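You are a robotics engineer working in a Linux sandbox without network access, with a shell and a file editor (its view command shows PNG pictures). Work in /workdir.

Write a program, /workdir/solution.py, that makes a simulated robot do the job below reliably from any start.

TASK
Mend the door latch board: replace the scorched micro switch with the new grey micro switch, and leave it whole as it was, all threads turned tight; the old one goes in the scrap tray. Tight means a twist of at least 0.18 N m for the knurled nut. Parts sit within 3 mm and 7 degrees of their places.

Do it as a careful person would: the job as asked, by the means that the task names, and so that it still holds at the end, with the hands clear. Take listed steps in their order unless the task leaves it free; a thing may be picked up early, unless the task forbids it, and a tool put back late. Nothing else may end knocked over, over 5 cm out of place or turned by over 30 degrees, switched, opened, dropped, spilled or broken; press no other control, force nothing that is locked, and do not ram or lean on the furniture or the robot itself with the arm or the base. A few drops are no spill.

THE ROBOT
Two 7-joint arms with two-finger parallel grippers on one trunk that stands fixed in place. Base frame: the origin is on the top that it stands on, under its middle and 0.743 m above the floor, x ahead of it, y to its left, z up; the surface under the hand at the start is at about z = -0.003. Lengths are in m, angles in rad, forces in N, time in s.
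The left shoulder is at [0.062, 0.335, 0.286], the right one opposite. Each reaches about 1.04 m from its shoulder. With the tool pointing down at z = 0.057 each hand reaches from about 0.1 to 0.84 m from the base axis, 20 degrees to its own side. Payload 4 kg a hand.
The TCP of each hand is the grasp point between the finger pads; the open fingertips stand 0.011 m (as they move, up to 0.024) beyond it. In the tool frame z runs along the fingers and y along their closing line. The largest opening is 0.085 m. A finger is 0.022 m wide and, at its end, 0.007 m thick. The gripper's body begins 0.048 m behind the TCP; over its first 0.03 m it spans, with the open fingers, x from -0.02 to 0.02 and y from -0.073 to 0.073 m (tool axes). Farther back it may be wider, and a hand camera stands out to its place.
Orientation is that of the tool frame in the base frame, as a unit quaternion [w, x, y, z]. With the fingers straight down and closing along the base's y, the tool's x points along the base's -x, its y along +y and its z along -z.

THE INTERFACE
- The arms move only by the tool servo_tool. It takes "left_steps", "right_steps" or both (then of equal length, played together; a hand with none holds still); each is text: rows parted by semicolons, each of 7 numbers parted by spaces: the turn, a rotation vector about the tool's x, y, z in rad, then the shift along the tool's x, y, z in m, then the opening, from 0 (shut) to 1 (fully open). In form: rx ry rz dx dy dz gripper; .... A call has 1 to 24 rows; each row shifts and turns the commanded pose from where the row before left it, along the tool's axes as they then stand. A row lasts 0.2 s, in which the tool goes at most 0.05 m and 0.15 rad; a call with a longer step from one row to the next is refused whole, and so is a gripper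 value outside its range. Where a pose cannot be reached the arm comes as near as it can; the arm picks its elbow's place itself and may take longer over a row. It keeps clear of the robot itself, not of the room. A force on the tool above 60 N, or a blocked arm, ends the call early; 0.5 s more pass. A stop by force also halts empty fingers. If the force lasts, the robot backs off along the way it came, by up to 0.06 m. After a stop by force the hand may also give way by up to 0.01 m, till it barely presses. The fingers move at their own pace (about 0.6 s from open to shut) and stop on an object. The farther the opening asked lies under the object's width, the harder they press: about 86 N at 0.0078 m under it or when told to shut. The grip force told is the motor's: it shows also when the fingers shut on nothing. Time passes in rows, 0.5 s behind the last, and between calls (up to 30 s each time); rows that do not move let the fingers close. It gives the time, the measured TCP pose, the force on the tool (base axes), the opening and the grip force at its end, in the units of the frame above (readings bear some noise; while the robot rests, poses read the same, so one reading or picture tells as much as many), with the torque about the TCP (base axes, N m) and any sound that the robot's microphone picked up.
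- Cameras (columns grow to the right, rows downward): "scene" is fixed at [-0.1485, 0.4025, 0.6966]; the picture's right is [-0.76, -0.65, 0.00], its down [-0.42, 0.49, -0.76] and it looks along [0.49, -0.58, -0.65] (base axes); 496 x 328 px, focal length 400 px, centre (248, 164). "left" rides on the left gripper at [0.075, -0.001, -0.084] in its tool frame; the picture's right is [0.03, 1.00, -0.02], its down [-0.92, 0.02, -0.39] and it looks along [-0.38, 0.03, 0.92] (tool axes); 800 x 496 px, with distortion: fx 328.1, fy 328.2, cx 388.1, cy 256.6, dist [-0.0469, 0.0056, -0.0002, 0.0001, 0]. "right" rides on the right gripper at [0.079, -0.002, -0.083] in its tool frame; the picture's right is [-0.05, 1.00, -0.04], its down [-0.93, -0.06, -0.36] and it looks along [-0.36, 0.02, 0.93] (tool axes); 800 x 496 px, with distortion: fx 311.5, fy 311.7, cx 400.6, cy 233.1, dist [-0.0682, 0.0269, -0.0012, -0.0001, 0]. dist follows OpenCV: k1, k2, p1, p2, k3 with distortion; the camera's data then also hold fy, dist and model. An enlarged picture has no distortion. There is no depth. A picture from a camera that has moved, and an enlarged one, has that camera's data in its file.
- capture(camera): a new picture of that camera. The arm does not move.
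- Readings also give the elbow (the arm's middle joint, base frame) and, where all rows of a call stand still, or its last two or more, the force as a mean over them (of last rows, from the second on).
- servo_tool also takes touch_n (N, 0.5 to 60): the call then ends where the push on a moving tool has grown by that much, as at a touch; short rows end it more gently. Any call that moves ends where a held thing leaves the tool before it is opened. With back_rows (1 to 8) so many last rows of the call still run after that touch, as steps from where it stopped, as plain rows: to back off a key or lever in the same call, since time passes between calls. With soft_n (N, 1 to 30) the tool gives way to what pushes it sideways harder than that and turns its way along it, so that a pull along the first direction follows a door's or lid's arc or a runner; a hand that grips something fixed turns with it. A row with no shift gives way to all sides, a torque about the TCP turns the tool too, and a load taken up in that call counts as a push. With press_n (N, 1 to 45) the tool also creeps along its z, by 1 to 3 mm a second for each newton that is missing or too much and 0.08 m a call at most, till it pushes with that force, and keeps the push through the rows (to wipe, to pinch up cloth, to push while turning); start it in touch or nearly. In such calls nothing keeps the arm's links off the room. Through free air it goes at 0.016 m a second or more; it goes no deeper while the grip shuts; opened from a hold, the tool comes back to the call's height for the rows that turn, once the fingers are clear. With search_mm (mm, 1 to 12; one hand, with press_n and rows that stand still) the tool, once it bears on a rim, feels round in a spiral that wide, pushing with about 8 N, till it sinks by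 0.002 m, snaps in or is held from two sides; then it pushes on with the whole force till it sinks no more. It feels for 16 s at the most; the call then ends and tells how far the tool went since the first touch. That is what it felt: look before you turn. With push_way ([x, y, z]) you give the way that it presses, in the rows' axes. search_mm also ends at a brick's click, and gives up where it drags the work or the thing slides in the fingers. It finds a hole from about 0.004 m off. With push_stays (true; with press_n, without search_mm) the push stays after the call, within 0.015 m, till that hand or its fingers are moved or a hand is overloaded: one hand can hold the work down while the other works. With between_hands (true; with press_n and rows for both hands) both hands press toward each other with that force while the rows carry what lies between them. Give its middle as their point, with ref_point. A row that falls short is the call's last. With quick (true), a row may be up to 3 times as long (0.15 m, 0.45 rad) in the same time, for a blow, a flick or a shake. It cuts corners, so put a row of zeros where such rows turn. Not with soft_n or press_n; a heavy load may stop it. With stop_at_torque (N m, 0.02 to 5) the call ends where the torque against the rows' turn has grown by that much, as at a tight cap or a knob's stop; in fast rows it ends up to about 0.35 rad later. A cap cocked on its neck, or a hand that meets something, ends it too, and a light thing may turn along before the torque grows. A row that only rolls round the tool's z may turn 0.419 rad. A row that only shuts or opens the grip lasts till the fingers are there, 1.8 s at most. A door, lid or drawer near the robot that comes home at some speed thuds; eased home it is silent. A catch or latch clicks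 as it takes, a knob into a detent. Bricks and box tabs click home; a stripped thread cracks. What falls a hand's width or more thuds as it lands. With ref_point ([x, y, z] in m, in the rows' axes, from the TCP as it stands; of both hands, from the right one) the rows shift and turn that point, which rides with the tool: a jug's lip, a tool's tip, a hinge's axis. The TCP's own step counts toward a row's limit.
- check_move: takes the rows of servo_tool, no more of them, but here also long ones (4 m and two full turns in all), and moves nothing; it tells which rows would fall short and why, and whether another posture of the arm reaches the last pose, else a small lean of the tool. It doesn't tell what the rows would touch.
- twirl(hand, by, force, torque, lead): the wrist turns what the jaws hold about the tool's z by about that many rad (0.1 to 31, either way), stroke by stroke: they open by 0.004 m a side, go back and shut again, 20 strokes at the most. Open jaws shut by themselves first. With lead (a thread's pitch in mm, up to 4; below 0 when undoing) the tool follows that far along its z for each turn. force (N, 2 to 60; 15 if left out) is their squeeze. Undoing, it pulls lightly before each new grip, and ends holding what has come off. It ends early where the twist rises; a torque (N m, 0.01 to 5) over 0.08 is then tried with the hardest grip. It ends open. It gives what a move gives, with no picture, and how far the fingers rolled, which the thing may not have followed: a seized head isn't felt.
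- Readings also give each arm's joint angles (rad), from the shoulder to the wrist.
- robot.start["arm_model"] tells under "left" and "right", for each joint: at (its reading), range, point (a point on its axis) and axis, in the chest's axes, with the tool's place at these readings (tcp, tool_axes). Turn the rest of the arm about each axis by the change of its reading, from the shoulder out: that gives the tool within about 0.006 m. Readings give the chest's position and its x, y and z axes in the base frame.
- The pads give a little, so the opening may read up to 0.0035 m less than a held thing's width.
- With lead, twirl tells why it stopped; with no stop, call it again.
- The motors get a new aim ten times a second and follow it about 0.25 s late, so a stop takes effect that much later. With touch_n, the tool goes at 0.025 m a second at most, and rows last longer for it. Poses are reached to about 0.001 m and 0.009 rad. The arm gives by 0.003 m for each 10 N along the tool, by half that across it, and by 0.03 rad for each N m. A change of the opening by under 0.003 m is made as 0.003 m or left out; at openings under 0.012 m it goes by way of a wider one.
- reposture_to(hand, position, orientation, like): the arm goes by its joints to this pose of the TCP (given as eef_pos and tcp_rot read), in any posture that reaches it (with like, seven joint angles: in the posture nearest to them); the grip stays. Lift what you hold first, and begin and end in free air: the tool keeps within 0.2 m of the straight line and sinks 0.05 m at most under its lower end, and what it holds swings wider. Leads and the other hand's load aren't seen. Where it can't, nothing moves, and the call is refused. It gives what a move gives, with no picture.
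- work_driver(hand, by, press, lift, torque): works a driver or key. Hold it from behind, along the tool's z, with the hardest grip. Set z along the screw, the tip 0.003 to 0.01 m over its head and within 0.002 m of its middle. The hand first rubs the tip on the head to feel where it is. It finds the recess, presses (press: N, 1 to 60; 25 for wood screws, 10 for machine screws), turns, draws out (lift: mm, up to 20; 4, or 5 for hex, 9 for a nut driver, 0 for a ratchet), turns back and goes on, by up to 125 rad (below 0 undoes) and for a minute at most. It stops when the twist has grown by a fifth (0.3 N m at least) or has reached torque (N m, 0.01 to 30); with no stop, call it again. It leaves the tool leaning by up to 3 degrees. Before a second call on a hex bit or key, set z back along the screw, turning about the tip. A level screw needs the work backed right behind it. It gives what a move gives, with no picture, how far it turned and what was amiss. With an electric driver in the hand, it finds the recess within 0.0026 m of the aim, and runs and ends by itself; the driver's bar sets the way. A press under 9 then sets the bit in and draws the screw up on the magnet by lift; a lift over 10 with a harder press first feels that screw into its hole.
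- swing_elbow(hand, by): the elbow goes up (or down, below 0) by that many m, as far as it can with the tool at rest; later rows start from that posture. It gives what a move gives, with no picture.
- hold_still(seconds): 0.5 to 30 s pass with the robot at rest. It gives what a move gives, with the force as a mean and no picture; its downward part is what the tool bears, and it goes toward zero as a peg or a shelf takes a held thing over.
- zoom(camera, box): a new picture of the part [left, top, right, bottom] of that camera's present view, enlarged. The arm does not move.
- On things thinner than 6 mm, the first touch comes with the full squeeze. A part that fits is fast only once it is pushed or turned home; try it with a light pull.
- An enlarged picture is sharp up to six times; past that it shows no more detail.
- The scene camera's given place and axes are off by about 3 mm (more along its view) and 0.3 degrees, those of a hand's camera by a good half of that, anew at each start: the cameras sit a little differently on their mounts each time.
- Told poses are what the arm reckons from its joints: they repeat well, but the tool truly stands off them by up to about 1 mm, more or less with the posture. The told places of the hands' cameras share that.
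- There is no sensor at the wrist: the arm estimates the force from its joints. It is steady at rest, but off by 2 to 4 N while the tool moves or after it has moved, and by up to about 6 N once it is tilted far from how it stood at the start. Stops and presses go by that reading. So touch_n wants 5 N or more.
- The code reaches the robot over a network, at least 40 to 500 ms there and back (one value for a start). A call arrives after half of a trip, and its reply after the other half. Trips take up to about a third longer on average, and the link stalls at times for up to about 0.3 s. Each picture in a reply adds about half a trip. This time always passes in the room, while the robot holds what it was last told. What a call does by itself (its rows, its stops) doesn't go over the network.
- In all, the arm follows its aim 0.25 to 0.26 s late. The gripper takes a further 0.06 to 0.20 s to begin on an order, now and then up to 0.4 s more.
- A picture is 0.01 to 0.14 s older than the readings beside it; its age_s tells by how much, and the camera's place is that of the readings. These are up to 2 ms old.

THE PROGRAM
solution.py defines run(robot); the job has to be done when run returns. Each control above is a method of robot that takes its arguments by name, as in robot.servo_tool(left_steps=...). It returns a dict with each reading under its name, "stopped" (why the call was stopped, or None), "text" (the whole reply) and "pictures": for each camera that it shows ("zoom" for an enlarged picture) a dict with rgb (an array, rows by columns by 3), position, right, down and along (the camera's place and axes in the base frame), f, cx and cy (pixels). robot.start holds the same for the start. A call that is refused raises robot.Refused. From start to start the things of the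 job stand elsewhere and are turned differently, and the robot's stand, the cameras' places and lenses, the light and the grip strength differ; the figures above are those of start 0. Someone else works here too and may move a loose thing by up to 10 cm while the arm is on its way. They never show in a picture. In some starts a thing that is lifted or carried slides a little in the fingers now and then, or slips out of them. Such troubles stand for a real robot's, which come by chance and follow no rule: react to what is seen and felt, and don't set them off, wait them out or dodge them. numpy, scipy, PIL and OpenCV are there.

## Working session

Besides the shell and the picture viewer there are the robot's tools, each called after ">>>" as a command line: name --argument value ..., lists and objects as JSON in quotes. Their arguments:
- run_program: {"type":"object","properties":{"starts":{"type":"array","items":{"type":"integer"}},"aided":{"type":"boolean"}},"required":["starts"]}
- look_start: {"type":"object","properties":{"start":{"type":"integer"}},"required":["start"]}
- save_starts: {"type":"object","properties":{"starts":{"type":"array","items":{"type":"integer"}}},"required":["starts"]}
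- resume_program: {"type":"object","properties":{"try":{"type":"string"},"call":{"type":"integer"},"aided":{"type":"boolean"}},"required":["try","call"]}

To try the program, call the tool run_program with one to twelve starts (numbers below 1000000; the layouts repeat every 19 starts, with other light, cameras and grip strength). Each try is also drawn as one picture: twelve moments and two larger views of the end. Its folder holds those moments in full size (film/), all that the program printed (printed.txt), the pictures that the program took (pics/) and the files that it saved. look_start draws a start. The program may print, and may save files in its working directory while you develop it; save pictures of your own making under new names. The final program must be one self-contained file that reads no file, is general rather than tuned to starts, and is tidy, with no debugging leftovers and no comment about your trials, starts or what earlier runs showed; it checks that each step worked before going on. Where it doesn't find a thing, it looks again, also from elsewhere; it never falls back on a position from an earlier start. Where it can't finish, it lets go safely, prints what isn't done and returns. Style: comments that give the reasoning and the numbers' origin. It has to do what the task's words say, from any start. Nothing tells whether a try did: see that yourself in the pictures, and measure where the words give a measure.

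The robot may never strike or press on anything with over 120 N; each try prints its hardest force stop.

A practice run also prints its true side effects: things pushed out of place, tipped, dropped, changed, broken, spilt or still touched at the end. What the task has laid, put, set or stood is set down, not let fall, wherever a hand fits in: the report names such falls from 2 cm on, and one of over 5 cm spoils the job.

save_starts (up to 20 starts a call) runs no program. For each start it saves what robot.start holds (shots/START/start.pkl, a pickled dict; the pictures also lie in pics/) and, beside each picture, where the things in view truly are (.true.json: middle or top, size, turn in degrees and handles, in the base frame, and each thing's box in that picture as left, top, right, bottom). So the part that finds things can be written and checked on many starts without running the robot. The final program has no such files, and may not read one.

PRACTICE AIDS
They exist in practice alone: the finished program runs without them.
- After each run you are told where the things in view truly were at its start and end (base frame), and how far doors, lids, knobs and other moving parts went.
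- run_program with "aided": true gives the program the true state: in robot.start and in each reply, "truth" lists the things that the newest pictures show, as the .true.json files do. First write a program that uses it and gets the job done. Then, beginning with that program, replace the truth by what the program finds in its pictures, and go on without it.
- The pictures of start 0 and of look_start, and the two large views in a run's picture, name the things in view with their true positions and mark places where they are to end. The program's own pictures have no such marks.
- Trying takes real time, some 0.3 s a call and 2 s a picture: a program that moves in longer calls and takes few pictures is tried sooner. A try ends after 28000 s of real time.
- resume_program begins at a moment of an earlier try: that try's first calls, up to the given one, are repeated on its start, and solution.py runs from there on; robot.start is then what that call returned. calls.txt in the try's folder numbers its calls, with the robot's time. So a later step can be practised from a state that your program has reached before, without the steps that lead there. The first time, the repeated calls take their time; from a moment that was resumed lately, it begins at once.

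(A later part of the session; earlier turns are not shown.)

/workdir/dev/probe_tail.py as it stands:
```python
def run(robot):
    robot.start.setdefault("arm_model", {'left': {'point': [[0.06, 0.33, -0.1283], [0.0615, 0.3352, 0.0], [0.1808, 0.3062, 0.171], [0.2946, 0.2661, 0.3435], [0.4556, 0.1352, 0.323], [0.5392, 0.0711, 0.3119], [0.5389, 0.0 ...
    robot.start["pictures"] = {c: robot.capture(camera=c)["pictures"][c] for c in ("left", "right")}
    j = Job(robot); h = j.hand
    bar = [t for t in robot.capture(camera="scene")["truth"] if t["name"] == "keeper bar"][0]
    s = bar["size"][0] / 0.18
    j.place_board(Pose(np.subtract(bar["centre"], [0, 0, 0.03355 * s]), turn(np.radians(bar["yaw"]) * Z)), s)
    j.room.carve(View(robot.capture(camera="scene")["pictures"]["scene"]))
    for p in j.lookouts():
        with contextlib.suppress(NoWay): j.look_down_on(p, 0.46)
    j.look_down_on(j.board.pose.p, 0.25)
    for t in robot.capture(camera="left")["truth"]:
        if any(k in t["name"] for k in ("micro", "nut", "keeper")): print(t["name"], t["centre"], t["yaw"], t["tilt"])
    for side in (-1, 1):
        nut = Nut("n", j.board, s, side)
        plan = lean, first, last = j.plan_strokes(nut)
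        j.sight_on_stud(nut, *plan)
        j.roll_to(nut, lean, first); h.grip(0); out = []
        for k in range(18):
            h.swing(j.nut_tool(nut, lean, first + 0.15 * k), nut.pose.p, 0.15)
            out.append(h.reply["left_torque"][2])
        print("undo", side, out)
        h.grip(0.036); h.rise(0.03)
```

>>> run_program --starts '[229,230,231,232,233,234,235,236,237,238]'

```text
start 229: the program ran to its end; ended at 1064 s after 533 calls; force stops 0; side effects: none; picture: runs/037_start229/film.png
truly, at the start (base frame, m): cam lever middle [0.264, -0.131, 0.017], turned -86.0 degrees; cam lever middle [0.269, -0.219, 0.017], turned -86.0 degrees; red micro switch middle [0.222, -0.122, 0.016], turned -176.0 degrees; grey micro switch middle [0.127, -0.244, 0.001], turned 37.0 degrees; blue micro switch middle [0.227, -0.212, 0.016], turned -176.0 degrees; keeper bar middle [0.228, -0.166, 0.029], turned -86.0 degrees; knurled nut middle [0.224, -0.089, 0.033], turned -86.0 degrees; knurled nut middle [0.233, -0.243, 0.033], turned -86.0 degrees; scorched micro switch middle [0.224, -0.167, 0.016], turned -176.0 degrees; latch scrap top [0.289, 0.103, 0.0], turned -85.0 degrees; travel mug middle [0.65, -0.605, 0.084], turned -101.0 degrees; latch leaflet middle [0.468, -0.263, 0.134], turned -97.0 degrees; switch carton middle [0.543, 0.265, 0.03], turned -24.0 degrees; scrap tray middle [0.289, 0.103, 0.01], turned -85.0 degrees
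truly, at the end (base frame, m): cam lever middle [0.264, -0.131, 0.017], turned -86.0 degrees; cam lever middle [0.269, -0.219, 0.017], turned -86.0 degrees; red micro switch middle [0.222, -0.122, 0.016], turned -176.0 degrees; grey micro switch middle [0.225, -0.167, 0.016], turned -176.0 degrees; blue micro switch middle [0.227, -0.212, 0.016], turned -176.0 degrees; keeper bar middle [0.229, -0.165, 0.029], turned -87.0 degrees; knurled nut middle [0.224, -0.089, 0.033], turned -74.0 degrees; knurled nut middle [0.233, -0.243, 0.033], turned 102.0 degrees; scorched micro switch middle [0.292, 0.103, 0.005], turned -175.0 degrees; latch scrap top [0.289, 0.103, 0.0], turned -85.0 degrees; latte mug middle [0.25, 0.369, 0.064], turned 143.0 degrees; scrap tray middle [0.289, 0.103, 0.01], turned -85.0 degrees; switch carton middle [0.543, 0.265, 0.03], turned -24.0 degrees
The board is mended.

start 230: the program ran to its end; ended at 1042 s after 528 calls; force stops 0; side effects: none; picture: runs/037_start230/film.png
truly, at the start (base frame, m): cam lever middle [0.241, -0.104, 0.022], turned -49.0 degrees; cam lever middle [0.302, -0.175, 0.022], turned -49.0 degrees; red micro switch middle [0.199, -0.123, 0.021], turned -139.0 degrees; grey micro switch middle [0.237, 0.016, 0.005], turned 111.0 degrees; blue micro switch middle [0.262, -0.196, 0.021], turned -139.0 degrees; keeper bar middle [0.233, -0.156, 0.034], turned -49.0 degrees; knurled nut middle [0.18, -0.094, 0.04], turned 89.0 degrees; knurled nut middle [0.286, -0.218, 0.039], turned 128.0 degrees; scorched micro switch middle [0.231, -0.159, 0.021], turned -139.0 degrees; latch scrap top [0.113, 0.088, 0.004], turned -41.0 degrees; bleach bottle middle [0.277, -0.412, 0.133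], turned 164.0 degrees; latch leaflet middle [0.509, -0.024, 0.128], turned -38.0 degrees; cleaner bottle middle [0.506, -0.356, 0.126], turned -172.0 degrees; scrap tray middle [0.113, 0.088, 0.013], turned -41.0 degrees
truly, at the end (base frame, m): cam lever middle [0.241, -0.104, 0.022], turned -49.0 degrees; cam lever middle [0.302, -0.175, 0.022], turned -49.0 degrees; red micro switch middle [0.199, -0.123, 0.021], turned -139.0 degrees; grey micro switch middle [0.231, -0.16, 0.021], turned -140.0 degrees; blue micro switch middle [0.262, -0.196, 0.021], turned -139.0 degrees; keeper bar middle [0.234, -0.156, 0.034], turned -49.0 degrees; knurled nut middle [0.18, -0.094, 0.039], turned 17.0 degrees; knurled nut middle [0.286, -0.218, 0.039], turned 8.0 degrees; scorched micro switch middle [0.113, 0.088, 0.009], turned 169.0 degrees; latch scrap top [0.113, 0.088, 0.004], turned -41.0 degrees; latch leaflet middle [0.509, -0.024, 0.128], turned -38.0 degrees
The board is mended.

start 231: the program ran to its end; ended at 1019 s after 600 calls; force stops 0; side effects: none; picture: runs/037_start231/film.png
truly, at the start (base frame, m): cam lever middle [0.303, -0.127, 0.015], turned -84.0 degrees; cam lever middle [0.313, -0.225, 0.015], turned -84.0 degrees; red micro switch middle [0.255, -0.119, 0.014], turned -174.0 degrees; grey micro switch middle [0.154, -0.155, -0.002], turned -150.0 degrees; blue micro switch middle [0.266, -0.219, 0.014], turned -174.0 degrees; keeper bar middle [0.265, -0.167, 0.028], turned -84.0 degrees; knurled nut middle [0.256, -0.082, 0.033], turned -84.0 degrees; knurled nut middle [0.274, -0.253, 0.034], turned 12.0 degrees; scorched micro switch middle [0.26, -0.169, 0.014], turned -174.0 degrees;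 latch scrap top [0.292, 0.098, -0.004], turned -84.0 degrees; travel mug middle [0.383, -0.33, 0.08], turned 37.0 degrees; latch leaflet middle [0.548, -0.096, 0.131], turned -77.0 degrees; switch carton middle [0.551, 0.274, 0.025], turned -78.0 degrees; scrap tray middle [0.292, 0.098, 0.006], turned -84.0 degrees
truly, at the end (base frame, m): cam lever middle [0.303, -0.127, 0.015], turned -84.0 degrees; cam lever middle [0.313, -0.225, 0.015], turned -84.0 degrees; red micro switch middle [0.255, -0.119, 0.014], turned -174.0 degrees; grey micro switch middle [0.26, -0.169, 0.014], turned -173.0 degrees; blue micro switch middle [0.266, -0.219, 0.014], turned -174.0 degrees; keeper bar middle [0.265, -0.168, 0.028], turned -84.0 degrees; knurled nut middle [0.256, -0.082, 0.033], turned 33.0 degrees; knurled nut middle [0.274, -0.253, 0.033], turned -122.0 degrees; scorched micro switch middle [0.294, 0.098, 0.001], turned -144.0 degrees; latch scrap top [0.292, 0.098, -0.004], turned -84.0 degrees; scrap tray middle [0.292, 0.098, 0.006], turned -84.0 degrees
The board is mended.

start 232: the simulator could not run this start; take another

start 233: the program ran to its end; ended at 1515 s after 746 calls; force stops 0; side effects: none; picture: runs/037_start233/film.png
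truly, at the start (base frame, m): cam lever middle [0.203, -0.163, 0.023], turned -91.0 degrees; cam lever middle [0.201, -0.265, 0.023], turned -91.0 degrees; red micro switch middle [0.155, -0.149, 0.022], turned 179.0 degrees; grey micro switch middle [0.199, -0.387, 0.005], turned -170.0 degrees; blue micro switch middle [0.153, -0.253, 0.022], turned 179.0 degrees; keeper bar middle [0.159, -0.2, 0.036], turned -91.0 degrees; knurled nut middle [0.161, -0.111, 0.043], turned 132.0 degrees; knurled nut middle [0.157, -0.288, 0.042], turned -91.0 degrees; scorched micro switch middle [0.154, -0.201, 0.022], turned 179.0 degrees; latch scrap top [0.24, 0.075, 0.003], turned -85.0 degrees; travel mug middle [0.28, -0.564, 0.087], turned 166.0 degrees; latch leaflet middle [0.481, -0.226, 0.13], turned -96.0 degrees; scrap tray middle [0.24, 0.075, 0.012], turned -85.0 degrees
truly, at the end (base frame, m): cam lever middle [0.203, -0.163, 0.023], turned -91.0 degrees; cam lever middle [0.201, -0.265, 0.023], turned -91.0 degrees; red micro switch middle [0.155, -0.149, 0.022], turned 179.0 degrees; grey micro switch middle [0.154, -0.201, 0.022], turned 179.0 degrees; blue micro switch middle [0.153, -0.252, 0.022], turned 179.0 degrees; keeper bar middle [0.159, -0.2, 0.036], turned -91.0 degrees; knurled nut middle [0.161, -0.111, 0.042], turned 153.0 degrees; knurled nut middle [0.157, -0.288, 0.042], turned -110.0 degrees; scorched micro switch middle [0.241, 0.077, 0.009], turned -115.0 degrees; latch scrap top [0.24, 0.075, 0.003], turned -85.0 degrees; switch carton middle [0.54, 0.266, 0.036], turned -43.0 degrees
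The board is mended.

start 234: the program ran to its end; ended at 1158 s after 570 calls; force stops 0; side effects: none; picture: runs/037_start234/film.png
truly, at the start (base frame, m): cam lever middle [0.223, -0.101, 0.018], turned -94.0 degrees; cam lever middle [0.217, -0.188, 0.018], turned -94.0 degrees; red micro switch middle [0.183, -0.086, 0.017], turned 176.0 degrees; blue micro switch middle [0.176, -0.175, 0.017], turned 176.0 degrees; keeper bar middle [0.183, -0.13, 0.029], turned -94.0 degrees; knurled nut middle [0.189, -0.054, 0.034], turned -94.0 degrees; knurled nut middle [0.178, -0.206, 0.034], turned -94.0 degrees; scorched micro switch middle [0.179, -0.131, 0.017], turned 176.0 degrees; latch scrap top [0.274, 0.142, 0.001], turned -107.0 degrees; cordless drill middle [0.341, -0.518, 0.108], turned -52.0 degrees; latch leaflet middle [0.498, -0.139, 0.135], turned -88.0 degrees; switch carton middle [0.571, 0.307, 0.032], turned -27.0 degrees; scrap tray middle [0.274, 0.142, 0.01], turned -107.0 degrees
truly, at the end (base frame, m): cam lever middle [0.223, -0.101, 0.018], turned -94.0 degrees; cam lever middle [0.217, -0.188, 0.018], turned -94.0 degrees; red micro switch middle [0.183, -0.086, 0.017], turned 176.0 degrees; grey micro switch middle [0.179, -0.131, 0.017], turned 176.0 degrees; blue micro switch middle [0.176, -0.175, 0.017], turned 176.0 degrees; keeper bar middle [0.184, -0.129, 0.029], turned -94.0 degrees; knurled nut middle [0.189, -0.054, 0.034], turned -80.0 degrees; knurled nut middle [0.178, -0.206, 0.034], turned -179.0 degrees; scorched micro switch middle [0.276, 0.141, 0.006], turned 163.0 degrees; latch scrap top [0.274, 0.142, 0.001], turned -107.0 degrees; kitchen cleaner spray middle [0.312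, 0.365, 0.132], turned 108.0 degrees; scrap tray middle [0.274, 0.142, 0.01], turned -107.0 degrees
The board is mended.

start 235: the program ran to its end; ended at 1141 s after 605 calls; force stops 0; side effects: none; picture: runs/037_start235/film.png
truly, at the start (base frame, m): cam lever middle [0.293, -0.122, 0.02], turned -48.0 degrees; cam lever middle [0.358, -0.194, 0.02], turned -48.0 degrees; red micro switch middle [0.25, -0.144, 0.019], turned -138.0 degrees; grey micro switch middle [0.45, -0.176, 0.003], turned 52.0 degrees; blue micro switch middle [0.317, -0.217, 0.019], turned -138.0 degrees; keeper bar middle [0.286, -0.176, 0.033], turned -48.0 degrees; knurled nut middle [0.229, -0.114, 0.038], turned -48.0 degrees; knurled nut middle [0.344, -0.239, 0.038], turned -48.0 degrees; scorched micro switch middle [0.284, -0.18, 0.019], turned -138.0 degrees; latch scrap top [0.155, 0.075, 0.001], turned -35.0 degrees; latch leaflet middle [0.55, -0.091, 0.127], turned -46.0 degrees
truly, at the end (base frame, m): cam lever middle [0.293, -0.122, 0.02], turned -48.0 degrees; cam lever middle [0.358, -0.194, 0.02], turned -48.0 degrees; red micro switch middle [0.25, -0.144, 0.019], turned -138.0 degrees; grey micro switch middle [0.284, -0.181, 0.019], turned -137.0 degrees; blue micro switch middle [0.317, -0.217, 0.019], turned -138.0 degrees; keeper bar middle [0.286, -0.177, 0.033], turned -47.0 degrees; knurled nut middle [0.229, -0.114, 0.038], turned -167.0 degrees; knurled nut middle [0.344, -0.239, 0.038], turned -141.0 degrees; scorched micro switch middle [0.155, 0.075, 0.006], turned -95.0 degrees; latch scrap top [0.155, 0.075, 0.001], turned -35.0 degrees
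Setback: the scorched switch slipped out of the fingers
The board is mended.

start 236: the program ran to its end; ended at 1107 s after 530 calls; force stops 0; side effects: none; picture: runs/037_start236/film.png
truly, at the start (base frame, m): cam lever middle [0.569, -0.041, 0.015], turned 177.0 degrees; cam lever middle [0.468, -0.036, 0.015], turned 177.0 degrees; red micro switch middle [0.585, 0.006, 0.014], turned 87.0 degrees; grey micro switch middle [0.292, 0.112, -0.003], turned -104.0 degrees; blue micro switch middle [0.482, 0.011, 0.014], turned 87.0 degrees; keeper bar middle [0.534, 0.004, 0.028], turned 177.0 degrees; knurled nut middle [0.623, -0.001, 0.034], turned 177.0 degrees; knurled nut middle [0.446, 0.008, 0.034], turned 46.0 degrees; scorched micro switch middle [0.534, 0.008, 0.014], turned 87.0 degrees; latch scrap top [0.777, -0.07, -0.005], turned -177.0 degrees; latch leaflet middle [0.434, -0.268, 0.125], turned -170.0 degrees
truly, at the end (base frame, m): cam lever middle [0.569, -0.041, 0.015], turned 177.0 degrees; cam lever middle [0.468, -0.036, 0.015], turned 177.0 degrees; red micro switch middle [0.585, 0.006, 0.014], turned 87.0 degrees; grey micro switch middle [0.534, 0.008, 0.014], turned 87.0 degrees; blue micro switch middle [0.482, 0.011, 0.014], turned 87.0 degrees; keeper bar middle [0.535, 0.003, 0.028], turned 177.0 degrees; knurled nut middle [0.623, -0.001, 0.034], turned -117.0 degrees; knurled nut middle [0.446, 0.008, 0.034], turned 15.0 degrees; scorched micro switch middle [0.775, -0.07, 0.001], turned 153.0 degrees; latch scrap top [0.777, -0.07, -0.005], turned -177.0 degrees
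Setback: the second nut slipped out of the fingers
The board is mended.

start 237: the program ran to its end; ended at 1030 s after 524 calls; force stops 0; side effects: none; picture: runs/037_start237/film.png
truly, at the start (base frame, m): cam lever middle [0.265, -0.176, 0.02], turned -91.0 degrees; cam lever middle [0.263, -0.264, 0.02], turned -91.0 degrees; red micro switch middle [0.223, -0.163, 0.02], turned 179.0 degrees; grey micro switch middle [0.342, -0.176, 0.004], turned -151.0 degrees; blue micro switch middle [0.221, -0.253, 0.02], turned 179.0 degrees; keeper bar middle [0.226, -0.207, 0.032], turned -91.0 degrees; knurled nut middle [0.228, -0.13, 0.037], turned -145.0 degrees; knurled nut middle [0.224, -0.285, 0.037], turned -91.0 degrees; scorched micro switch middle [0.222, -0.208, 0.02], turned 179.0 degrees; latch scrap top [0.302, 0.051, 0.003], turned -87.0 degrees; bleach bottle middle [0.416, -0.501, 0.133], turned 0.0 degrees; latch leaflet middle [0.531, -0.112, 0.134], turned -100.0 degrees; scrap tray middle [0.302, 0.051, 0.013], turned -87.0 degrees
truly, at the end (base frame, m): cam lever middle [0.265, -0.176, 0.02], turned -91.0 degrees; cam lever middle [0.263, -0.264, 0.02], turned -91.0 degrees; red micro switch middle [0.223, -0.163, 0.02], turned 179.0 degrees; grey micro switch middle [0.222, -0.209, 0.02], turned 179.0 degrees; blue micro switch middle [0.221, -0.253, 0.02], turned 179.0 degrees; keeper bar middle [0.227, -0.207, 0.032], turned -91.0 degrees; knurled nut middle [0.228, -0.13, 0.037], turned 118.0 degrees; knurled nut middle [0.224, -0.285, 0.037], turned 167.0 degrees; scorched micro switch middle [0.305, 0.052, 0.008], turned 153.0 degrees; latch scrap top [0.302, 0.05, 0.003], turned -87.0 degrees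; kitchen cleaner spray middle [0.338, 0.284, 0.135], turned -165.0 degrees; scrap tray middle [0.302, 0.05, 0.013], turned -87.0 degrees
The board is mended.

start 238: the program ran to its end; ended at 910 s after 511 calls; force stops 0; side effects: none; picture: runs/037_start238/film.png
truly, at the start (base frame, m): cam lever middle [0.281, -0.008, 0.014], turned -86.0 degrees; cam lever middle [0.287, -0.095, 0.014], turned -86.0 degrees; red micro switch middle [0.239, 0.0, 0.013], turned -176.0 degrees; grey micro switch middle [0.319, 0.062, -0.001], turned 90.0 degrees; blue micro switch middle [0.246, -0.088, 0.013], turned -176.0 degrees; keeper bar middle [0.246, -0.043, 0.026], turned -86.0 degrees; knurled nut middle [0.24, 0.033, 0.03], turned -86.0 degrees; knurled nut middle [0.252, -0.119, 0.03], turned -86.0 degrees; scorched micro switch middle [0.242, -0.044, 0.013], turned -176.0 degrees; latch scrap top [0.304, 0.226, -0.002], turned -100.0 degrees; latch leaflet middle [0.493, -0.143, 0.13], turned -94.0 degrees; scrap tray middle [0.304, 0.226, 0.007], turned -100.0 degrees; cleaner bottle middle [0.28, -0.482, 0.12], turned -131.0 degrees; kitchen cleaner spray middle [0.25, 0.467, 0.129], turned -112.0 degrees; switch carton middle [0.537, 0.457, 0.031], turned -21.0 degrees; latte mug middle [0.463, -0.537, 0.061], turned -56.0 degrees
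truly, at the end (base frame, m): cam lever middle [0.281, -0.008, 0.014], turned -86.0 degrees; cam lever middle [0.287, -0.095, 0.014], turned -86.0 degrees; red micro switch middle [0.239, 0.0, 0.013], turned -176.0 degrees; grey micro switch middle [0.242, -0.044, 0.013], turned -175.0 degrees; blue micro switch middle [0.246, -0.088, 0.013], turned -176.0 degrees; keeper bar middle [0.247, -0.043, 0.026], turned -86.0 degrees; knurled nut middle [0.24, 0.033, 0.03], turned -127.0 degrees; knurled nut middle [0.252, -0.119, 0.03], turned -134.0 degrees; scorched micro switch middle [0.305, 0.226, 0.002], turned -160.0 degrees; latch scrap top [0.304, 0.226, -0.002], turned -100.0 degrees; scrap tray middle [0.304, 0.226, 0.007], turned -100.0 degrees
The board is mended.
```

>>> run_program --starts '[251]'

```text
start 251: the program ran to its end; ended at 1322 s after 685 calls; force stops 0; side effects: none; picture: runs/038_start251/film.png
truly, at the start (base frame, m): cam lever middle [0.405, -0.034, 0.013], turned 175.0 degrees; cam lever middle [0.313, -0.026, 0.013], turned 175.0 degrees; red micro switch middle [0.42, 0.009, 0.012], turned 85.0 degrees; grey micro switch middle [0.214, 0.072, -0.003], turned -83.0 degrees; blue micro switch middle [0.327, 0.017, 0.012], turned 85.0 degrees; keeper bar middle [0.374, 0.008, 0.025], turned 175.0 degrees; knurled nut middle [0.454, 0.002, 0.03], turned 175.0 degrees; knurled nut middle [0.294, 0.015, 0.03], turned 175.0 degrees; scorched micro switch middle [0.374, 0.013, 0.012], turned 85.0 degrees; latch scrap top [0.665, -0.075, -0.005], turned -179.0 degrees; latch leaflet middle [0.318, -0.18, 0.128], turned 175.0 degrees; scrap tray middle [0.665, -0.075, 0.005], turned -179.0 degrees
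truly, at the end (base frame, m): cam lever middle [0.405, -0.034, 0.013], turned 175.0 degrees; cam lever middle [0.313, -0.026, 0.013], turned 175.0 degrees; red micro switch middle [0.42, 0.009, 0.012], turned 85.0 degrees; grey micro switch middle [0.374, 0.012, 0.012], turned 86.0 degrees; blue micro switch middle [0.327, 0.017, 0.012], turned 85.0 degrees; keeper bar middle [0.375, 0.008, 0.025], turned 175.0 degrees; knurled nut middle [0.454, 0.002, 0.03], turned 160.0 degrees; knurled nut middle [0.294, 0.015, 0.03], turned -124.0 degrees; scorched micro switch middle [0.665, -0.076, 0.0], turned 31.0 degrees; latch scrap top [0.665, -0.075, -0.005], turned -179.0 degrees
The board is mended.
```

```bash
cd /workdir && cmp solution.py dev/final_b.py && grep -n -i "trial\|earlier\|debug\|TODO\|truth\|pickle\|imwrite\|open(\|start [0-9]" solution.py; grep -n "print(" solution.py; for d in runs/037_*; do [ -f $d/calls.txt ] && echo $d twirls $(grep -c twirl $d/calls.txt); done
```

```text
1970:                print(f"Setback: {trouble}")
2011:            print("Not done: " + "; ".join(name for name, _ in steps[done:]))
2013:    print("The board is mended.")
runs/037_start229 twirls 4
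runs/037_start230 twirls 5
runs/037_start231 twirls 4
runs/037_start233 twirls 6
runs/037_start234 twirls 4
runs/037_start235 twirls 9
runs/037_start236 twirls 4
runs/037_start237 twirls 4
runs/037_start238 twirls 4
```

```bash
cd /workdir && sed -i 's/robot.capture(camera="scene")\["truth"\] if/robot.capture(camera="scene")["truth"] + robot.capture(camera="left")["truth"] if/' dev/probe_tail.py && cat dev/final_b.py <(sed 's/for side in (-1, 1):/for side in (1,):/' dev/probe_tail.py) > solution.py
```

```text
(no output)
```

>>> resume_program --try "037_start235" --call 605 --aided true

```text
start 235: the program ran to its end; ended at 1202 s after 59 calls; force stops 0; side effects: latch nut1 was turned back after it was tightened; picture: runs/039_start235/film.png
truly, at the start (base frame, m): cam lever middle [0.293, -0.122, 0.02], turned -48.0 degrees; cam lever middle [0.358, -0.194, 0.02], turned -48.0 degrees; red micro switch middle [0.25, -0.144, 0.019], turned -138.0 degrees; grey micro switch middle [0.45, -0.176, 0.003], turned 52.0 degrees; blue micro switch middle [0.317, -0.217, 0.019], turned -138.0 degrees; keeper bar middle [0.286, -0.176, 0.033], turned -48.0 degrees; knurled nut middle [0.229, -0.114, 0.038], turned -48.0 degrees; knurled nut middle [0.344, -0.239, 0.038], turned -48.0 degrees; scorched micro switch middle [0.284, -0.18, 0.019], turned -138.0 degrees; latch scrap top [0.155, 0.075, 0.001], turned -35.0 degrees; latch leaflet middle [0.55, -0.091, 0.127], turned -46.0 degrees
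truly, at the end (base frame, m): cam lever middle [0.293, -0.122, 0.02], turned -48.0 degrees; cam lever middle [0.358, -0.194, 0.02], turned -48.0 degrees; red micro switch middle [0.25, -0.144, 0.019], turned -138.0 degrees; grey micro switch middle [0.284, -0.181, 0.019], turned -137.0 degrees; blue micro switch middle [0.317, -0.217, 0.019], turned -138.0 degrees; keeper bar middle [0.286, -0.177, 0.033], turned -47.0 degrees; knurled nut middle [0.229, -0.114, 0.038], turned -167.0 degrees; knurled nut middle [0.344, -0.239, 0.038], turned 16.0 degrees; scorched micro switch middle [0.155, 0.075, 0.006], turned -95.0 degrees; latch scrap top [0.155, 0.075, 0.001], turned -35.0 degrees; latch leaflet middle [0.55, -0.091, 0.127], turned -46.0 degrees; scrap tray middle [0.155, 0.075, 0.011], turned -35.0 degrees
red micro switch [0.25, -0.144, 0.019] -138.0 0
grey micro switch [0.284, -0.181, 0.019] -137.0 0
blue micro switch [0.317, -0.217, 0.019] -138.0 0
keeper bar [0.286, -0.177, 0.033] -47.0 0
knurled nut [0.229, -0.114, 0.038] -167.0 0
knurled nut [0.344, -0.239, 0.038] -141.0 0
scorched micro switch [0.155, 0.075, 0.006] -95.0 0
undo 1 [-0.31, -0.08, -0.02, 0.03, 0.05, 0.04, 0.11, 0.1, 0.02, -0.02, 0.1, 0.08, 0.11, 0.08, 0.2, 0.12, -0.02, 0.0]
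```

```bash
cd /workdir && cat dev/final_b.py <(sed 's/for side in (-1, 1):/for side in (-1,):/' dev/probe_tail.py) > solution.py
```

```text
(no output)
```

>>> resume_program --try "037_start235" --call 605 --aided true

```text
start 235: the program ran to its end; ended at 1202 s after 59 calls; force stops 0; side effects: latch nut0 was turned back after it was tightened; picture: runs/040_start235/film.png
truly, at the start (base frame, m): cam lever middle [0.293, -0.122, 0.02], turned -48.0 degrees; cam lever middle [0.358, -0.194, 0.02], turned -48.0 degrees; red micro switch middle [0.25, -0.144, 0.019], turned -138.0 degrees; grey micro switch middle [0.45, -0.176, 0.003], turned 52.0 degrees; blue micro switch middle [0.317, -0.217, 0.019], turned -138.0 degrees; keeper bar middle [0.286, -0.176, 0.033], turned -48.0 degrees; knurled nut middle [0.229, -0.114, 0.038], turned -48.0 degrees; knurled nut middle [0.344, -0.239, 0.038], turned -48.0 degrees; scorched micro switch middle [0.284, -0.18, 0.019], turned -138.0 degrees; latch scrap top [0.155, 0.075, 0.001], turned -35.0 degrees; latch leaflet middle [0.55, -0.091, 0.127], turned -46.0 degrees
truly, at the end (base frame, m): cam lever middle [0.293, -0.122, 0.02], turned -48.0 degrees; cam lever middle [0.358, -0.194, 0.02], turned -48.0 degrees; red micro switch middle [0.25, -0.144, 0.019], turned -138.0 degrees; grey micro switch middle [0.284, -0.181, 0.019], turned -137.0 degrees; blue micro switch middle [0.317, -0.217, 0.019], turned -138.0 degrees; keeper bar middle [0.286, -0.177, 0.033], turned -47.0 degrees; knurled nut middle [0.229, -0.114, 0.038], turned -62.0 degrees; knurled nut middle [0.344, -0.239, 0.038], turned -141.0 degrees; scorched micro switch middle [0.155, 0.075, 0.006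], turned -95.0 degrees; latch scrap top [0.155, 0.075, 0.001], turned -35.0 degrees; scrap tray middle [0.155, 0.075, 0.011], turned -35.0 degrees; latch leaflet middle [0.55, -0.091, 0.127], turned -46.0 degrees
red micro switch [0.25, -0.144, 0.019] -138.0 0
grey micro switch [0.284, -0.181, 0.019] -137.0 0
blue micro switch [0.317, -0.217, 0.019] -138.0 0
keeper bar [0.286, -0.177, 0.033] -47.0 0
knurled nut [0.229, -0.114, 0.038] -167.0 0
knurled nut [0.344, -0.239, 0.038] -141.0 0
scorched micro switch [0.155, 0.075, 0.006] -95.0 0
undo -1 [-0.07, -0.4, -0.33, -0.1, 0.06, -0.25, -0.08, -0.2, -0.15, -0.06, 0.12, -0.07, 0.06, -0.03, 0.14, 0.02, 0.11, 0.02]
```

```bash
cd /workdir && cp dev/final_b.py solution.py && cmp solution.py runs/038_start251/solution.py && echo "final file restored"
```

```text
final file restored
```

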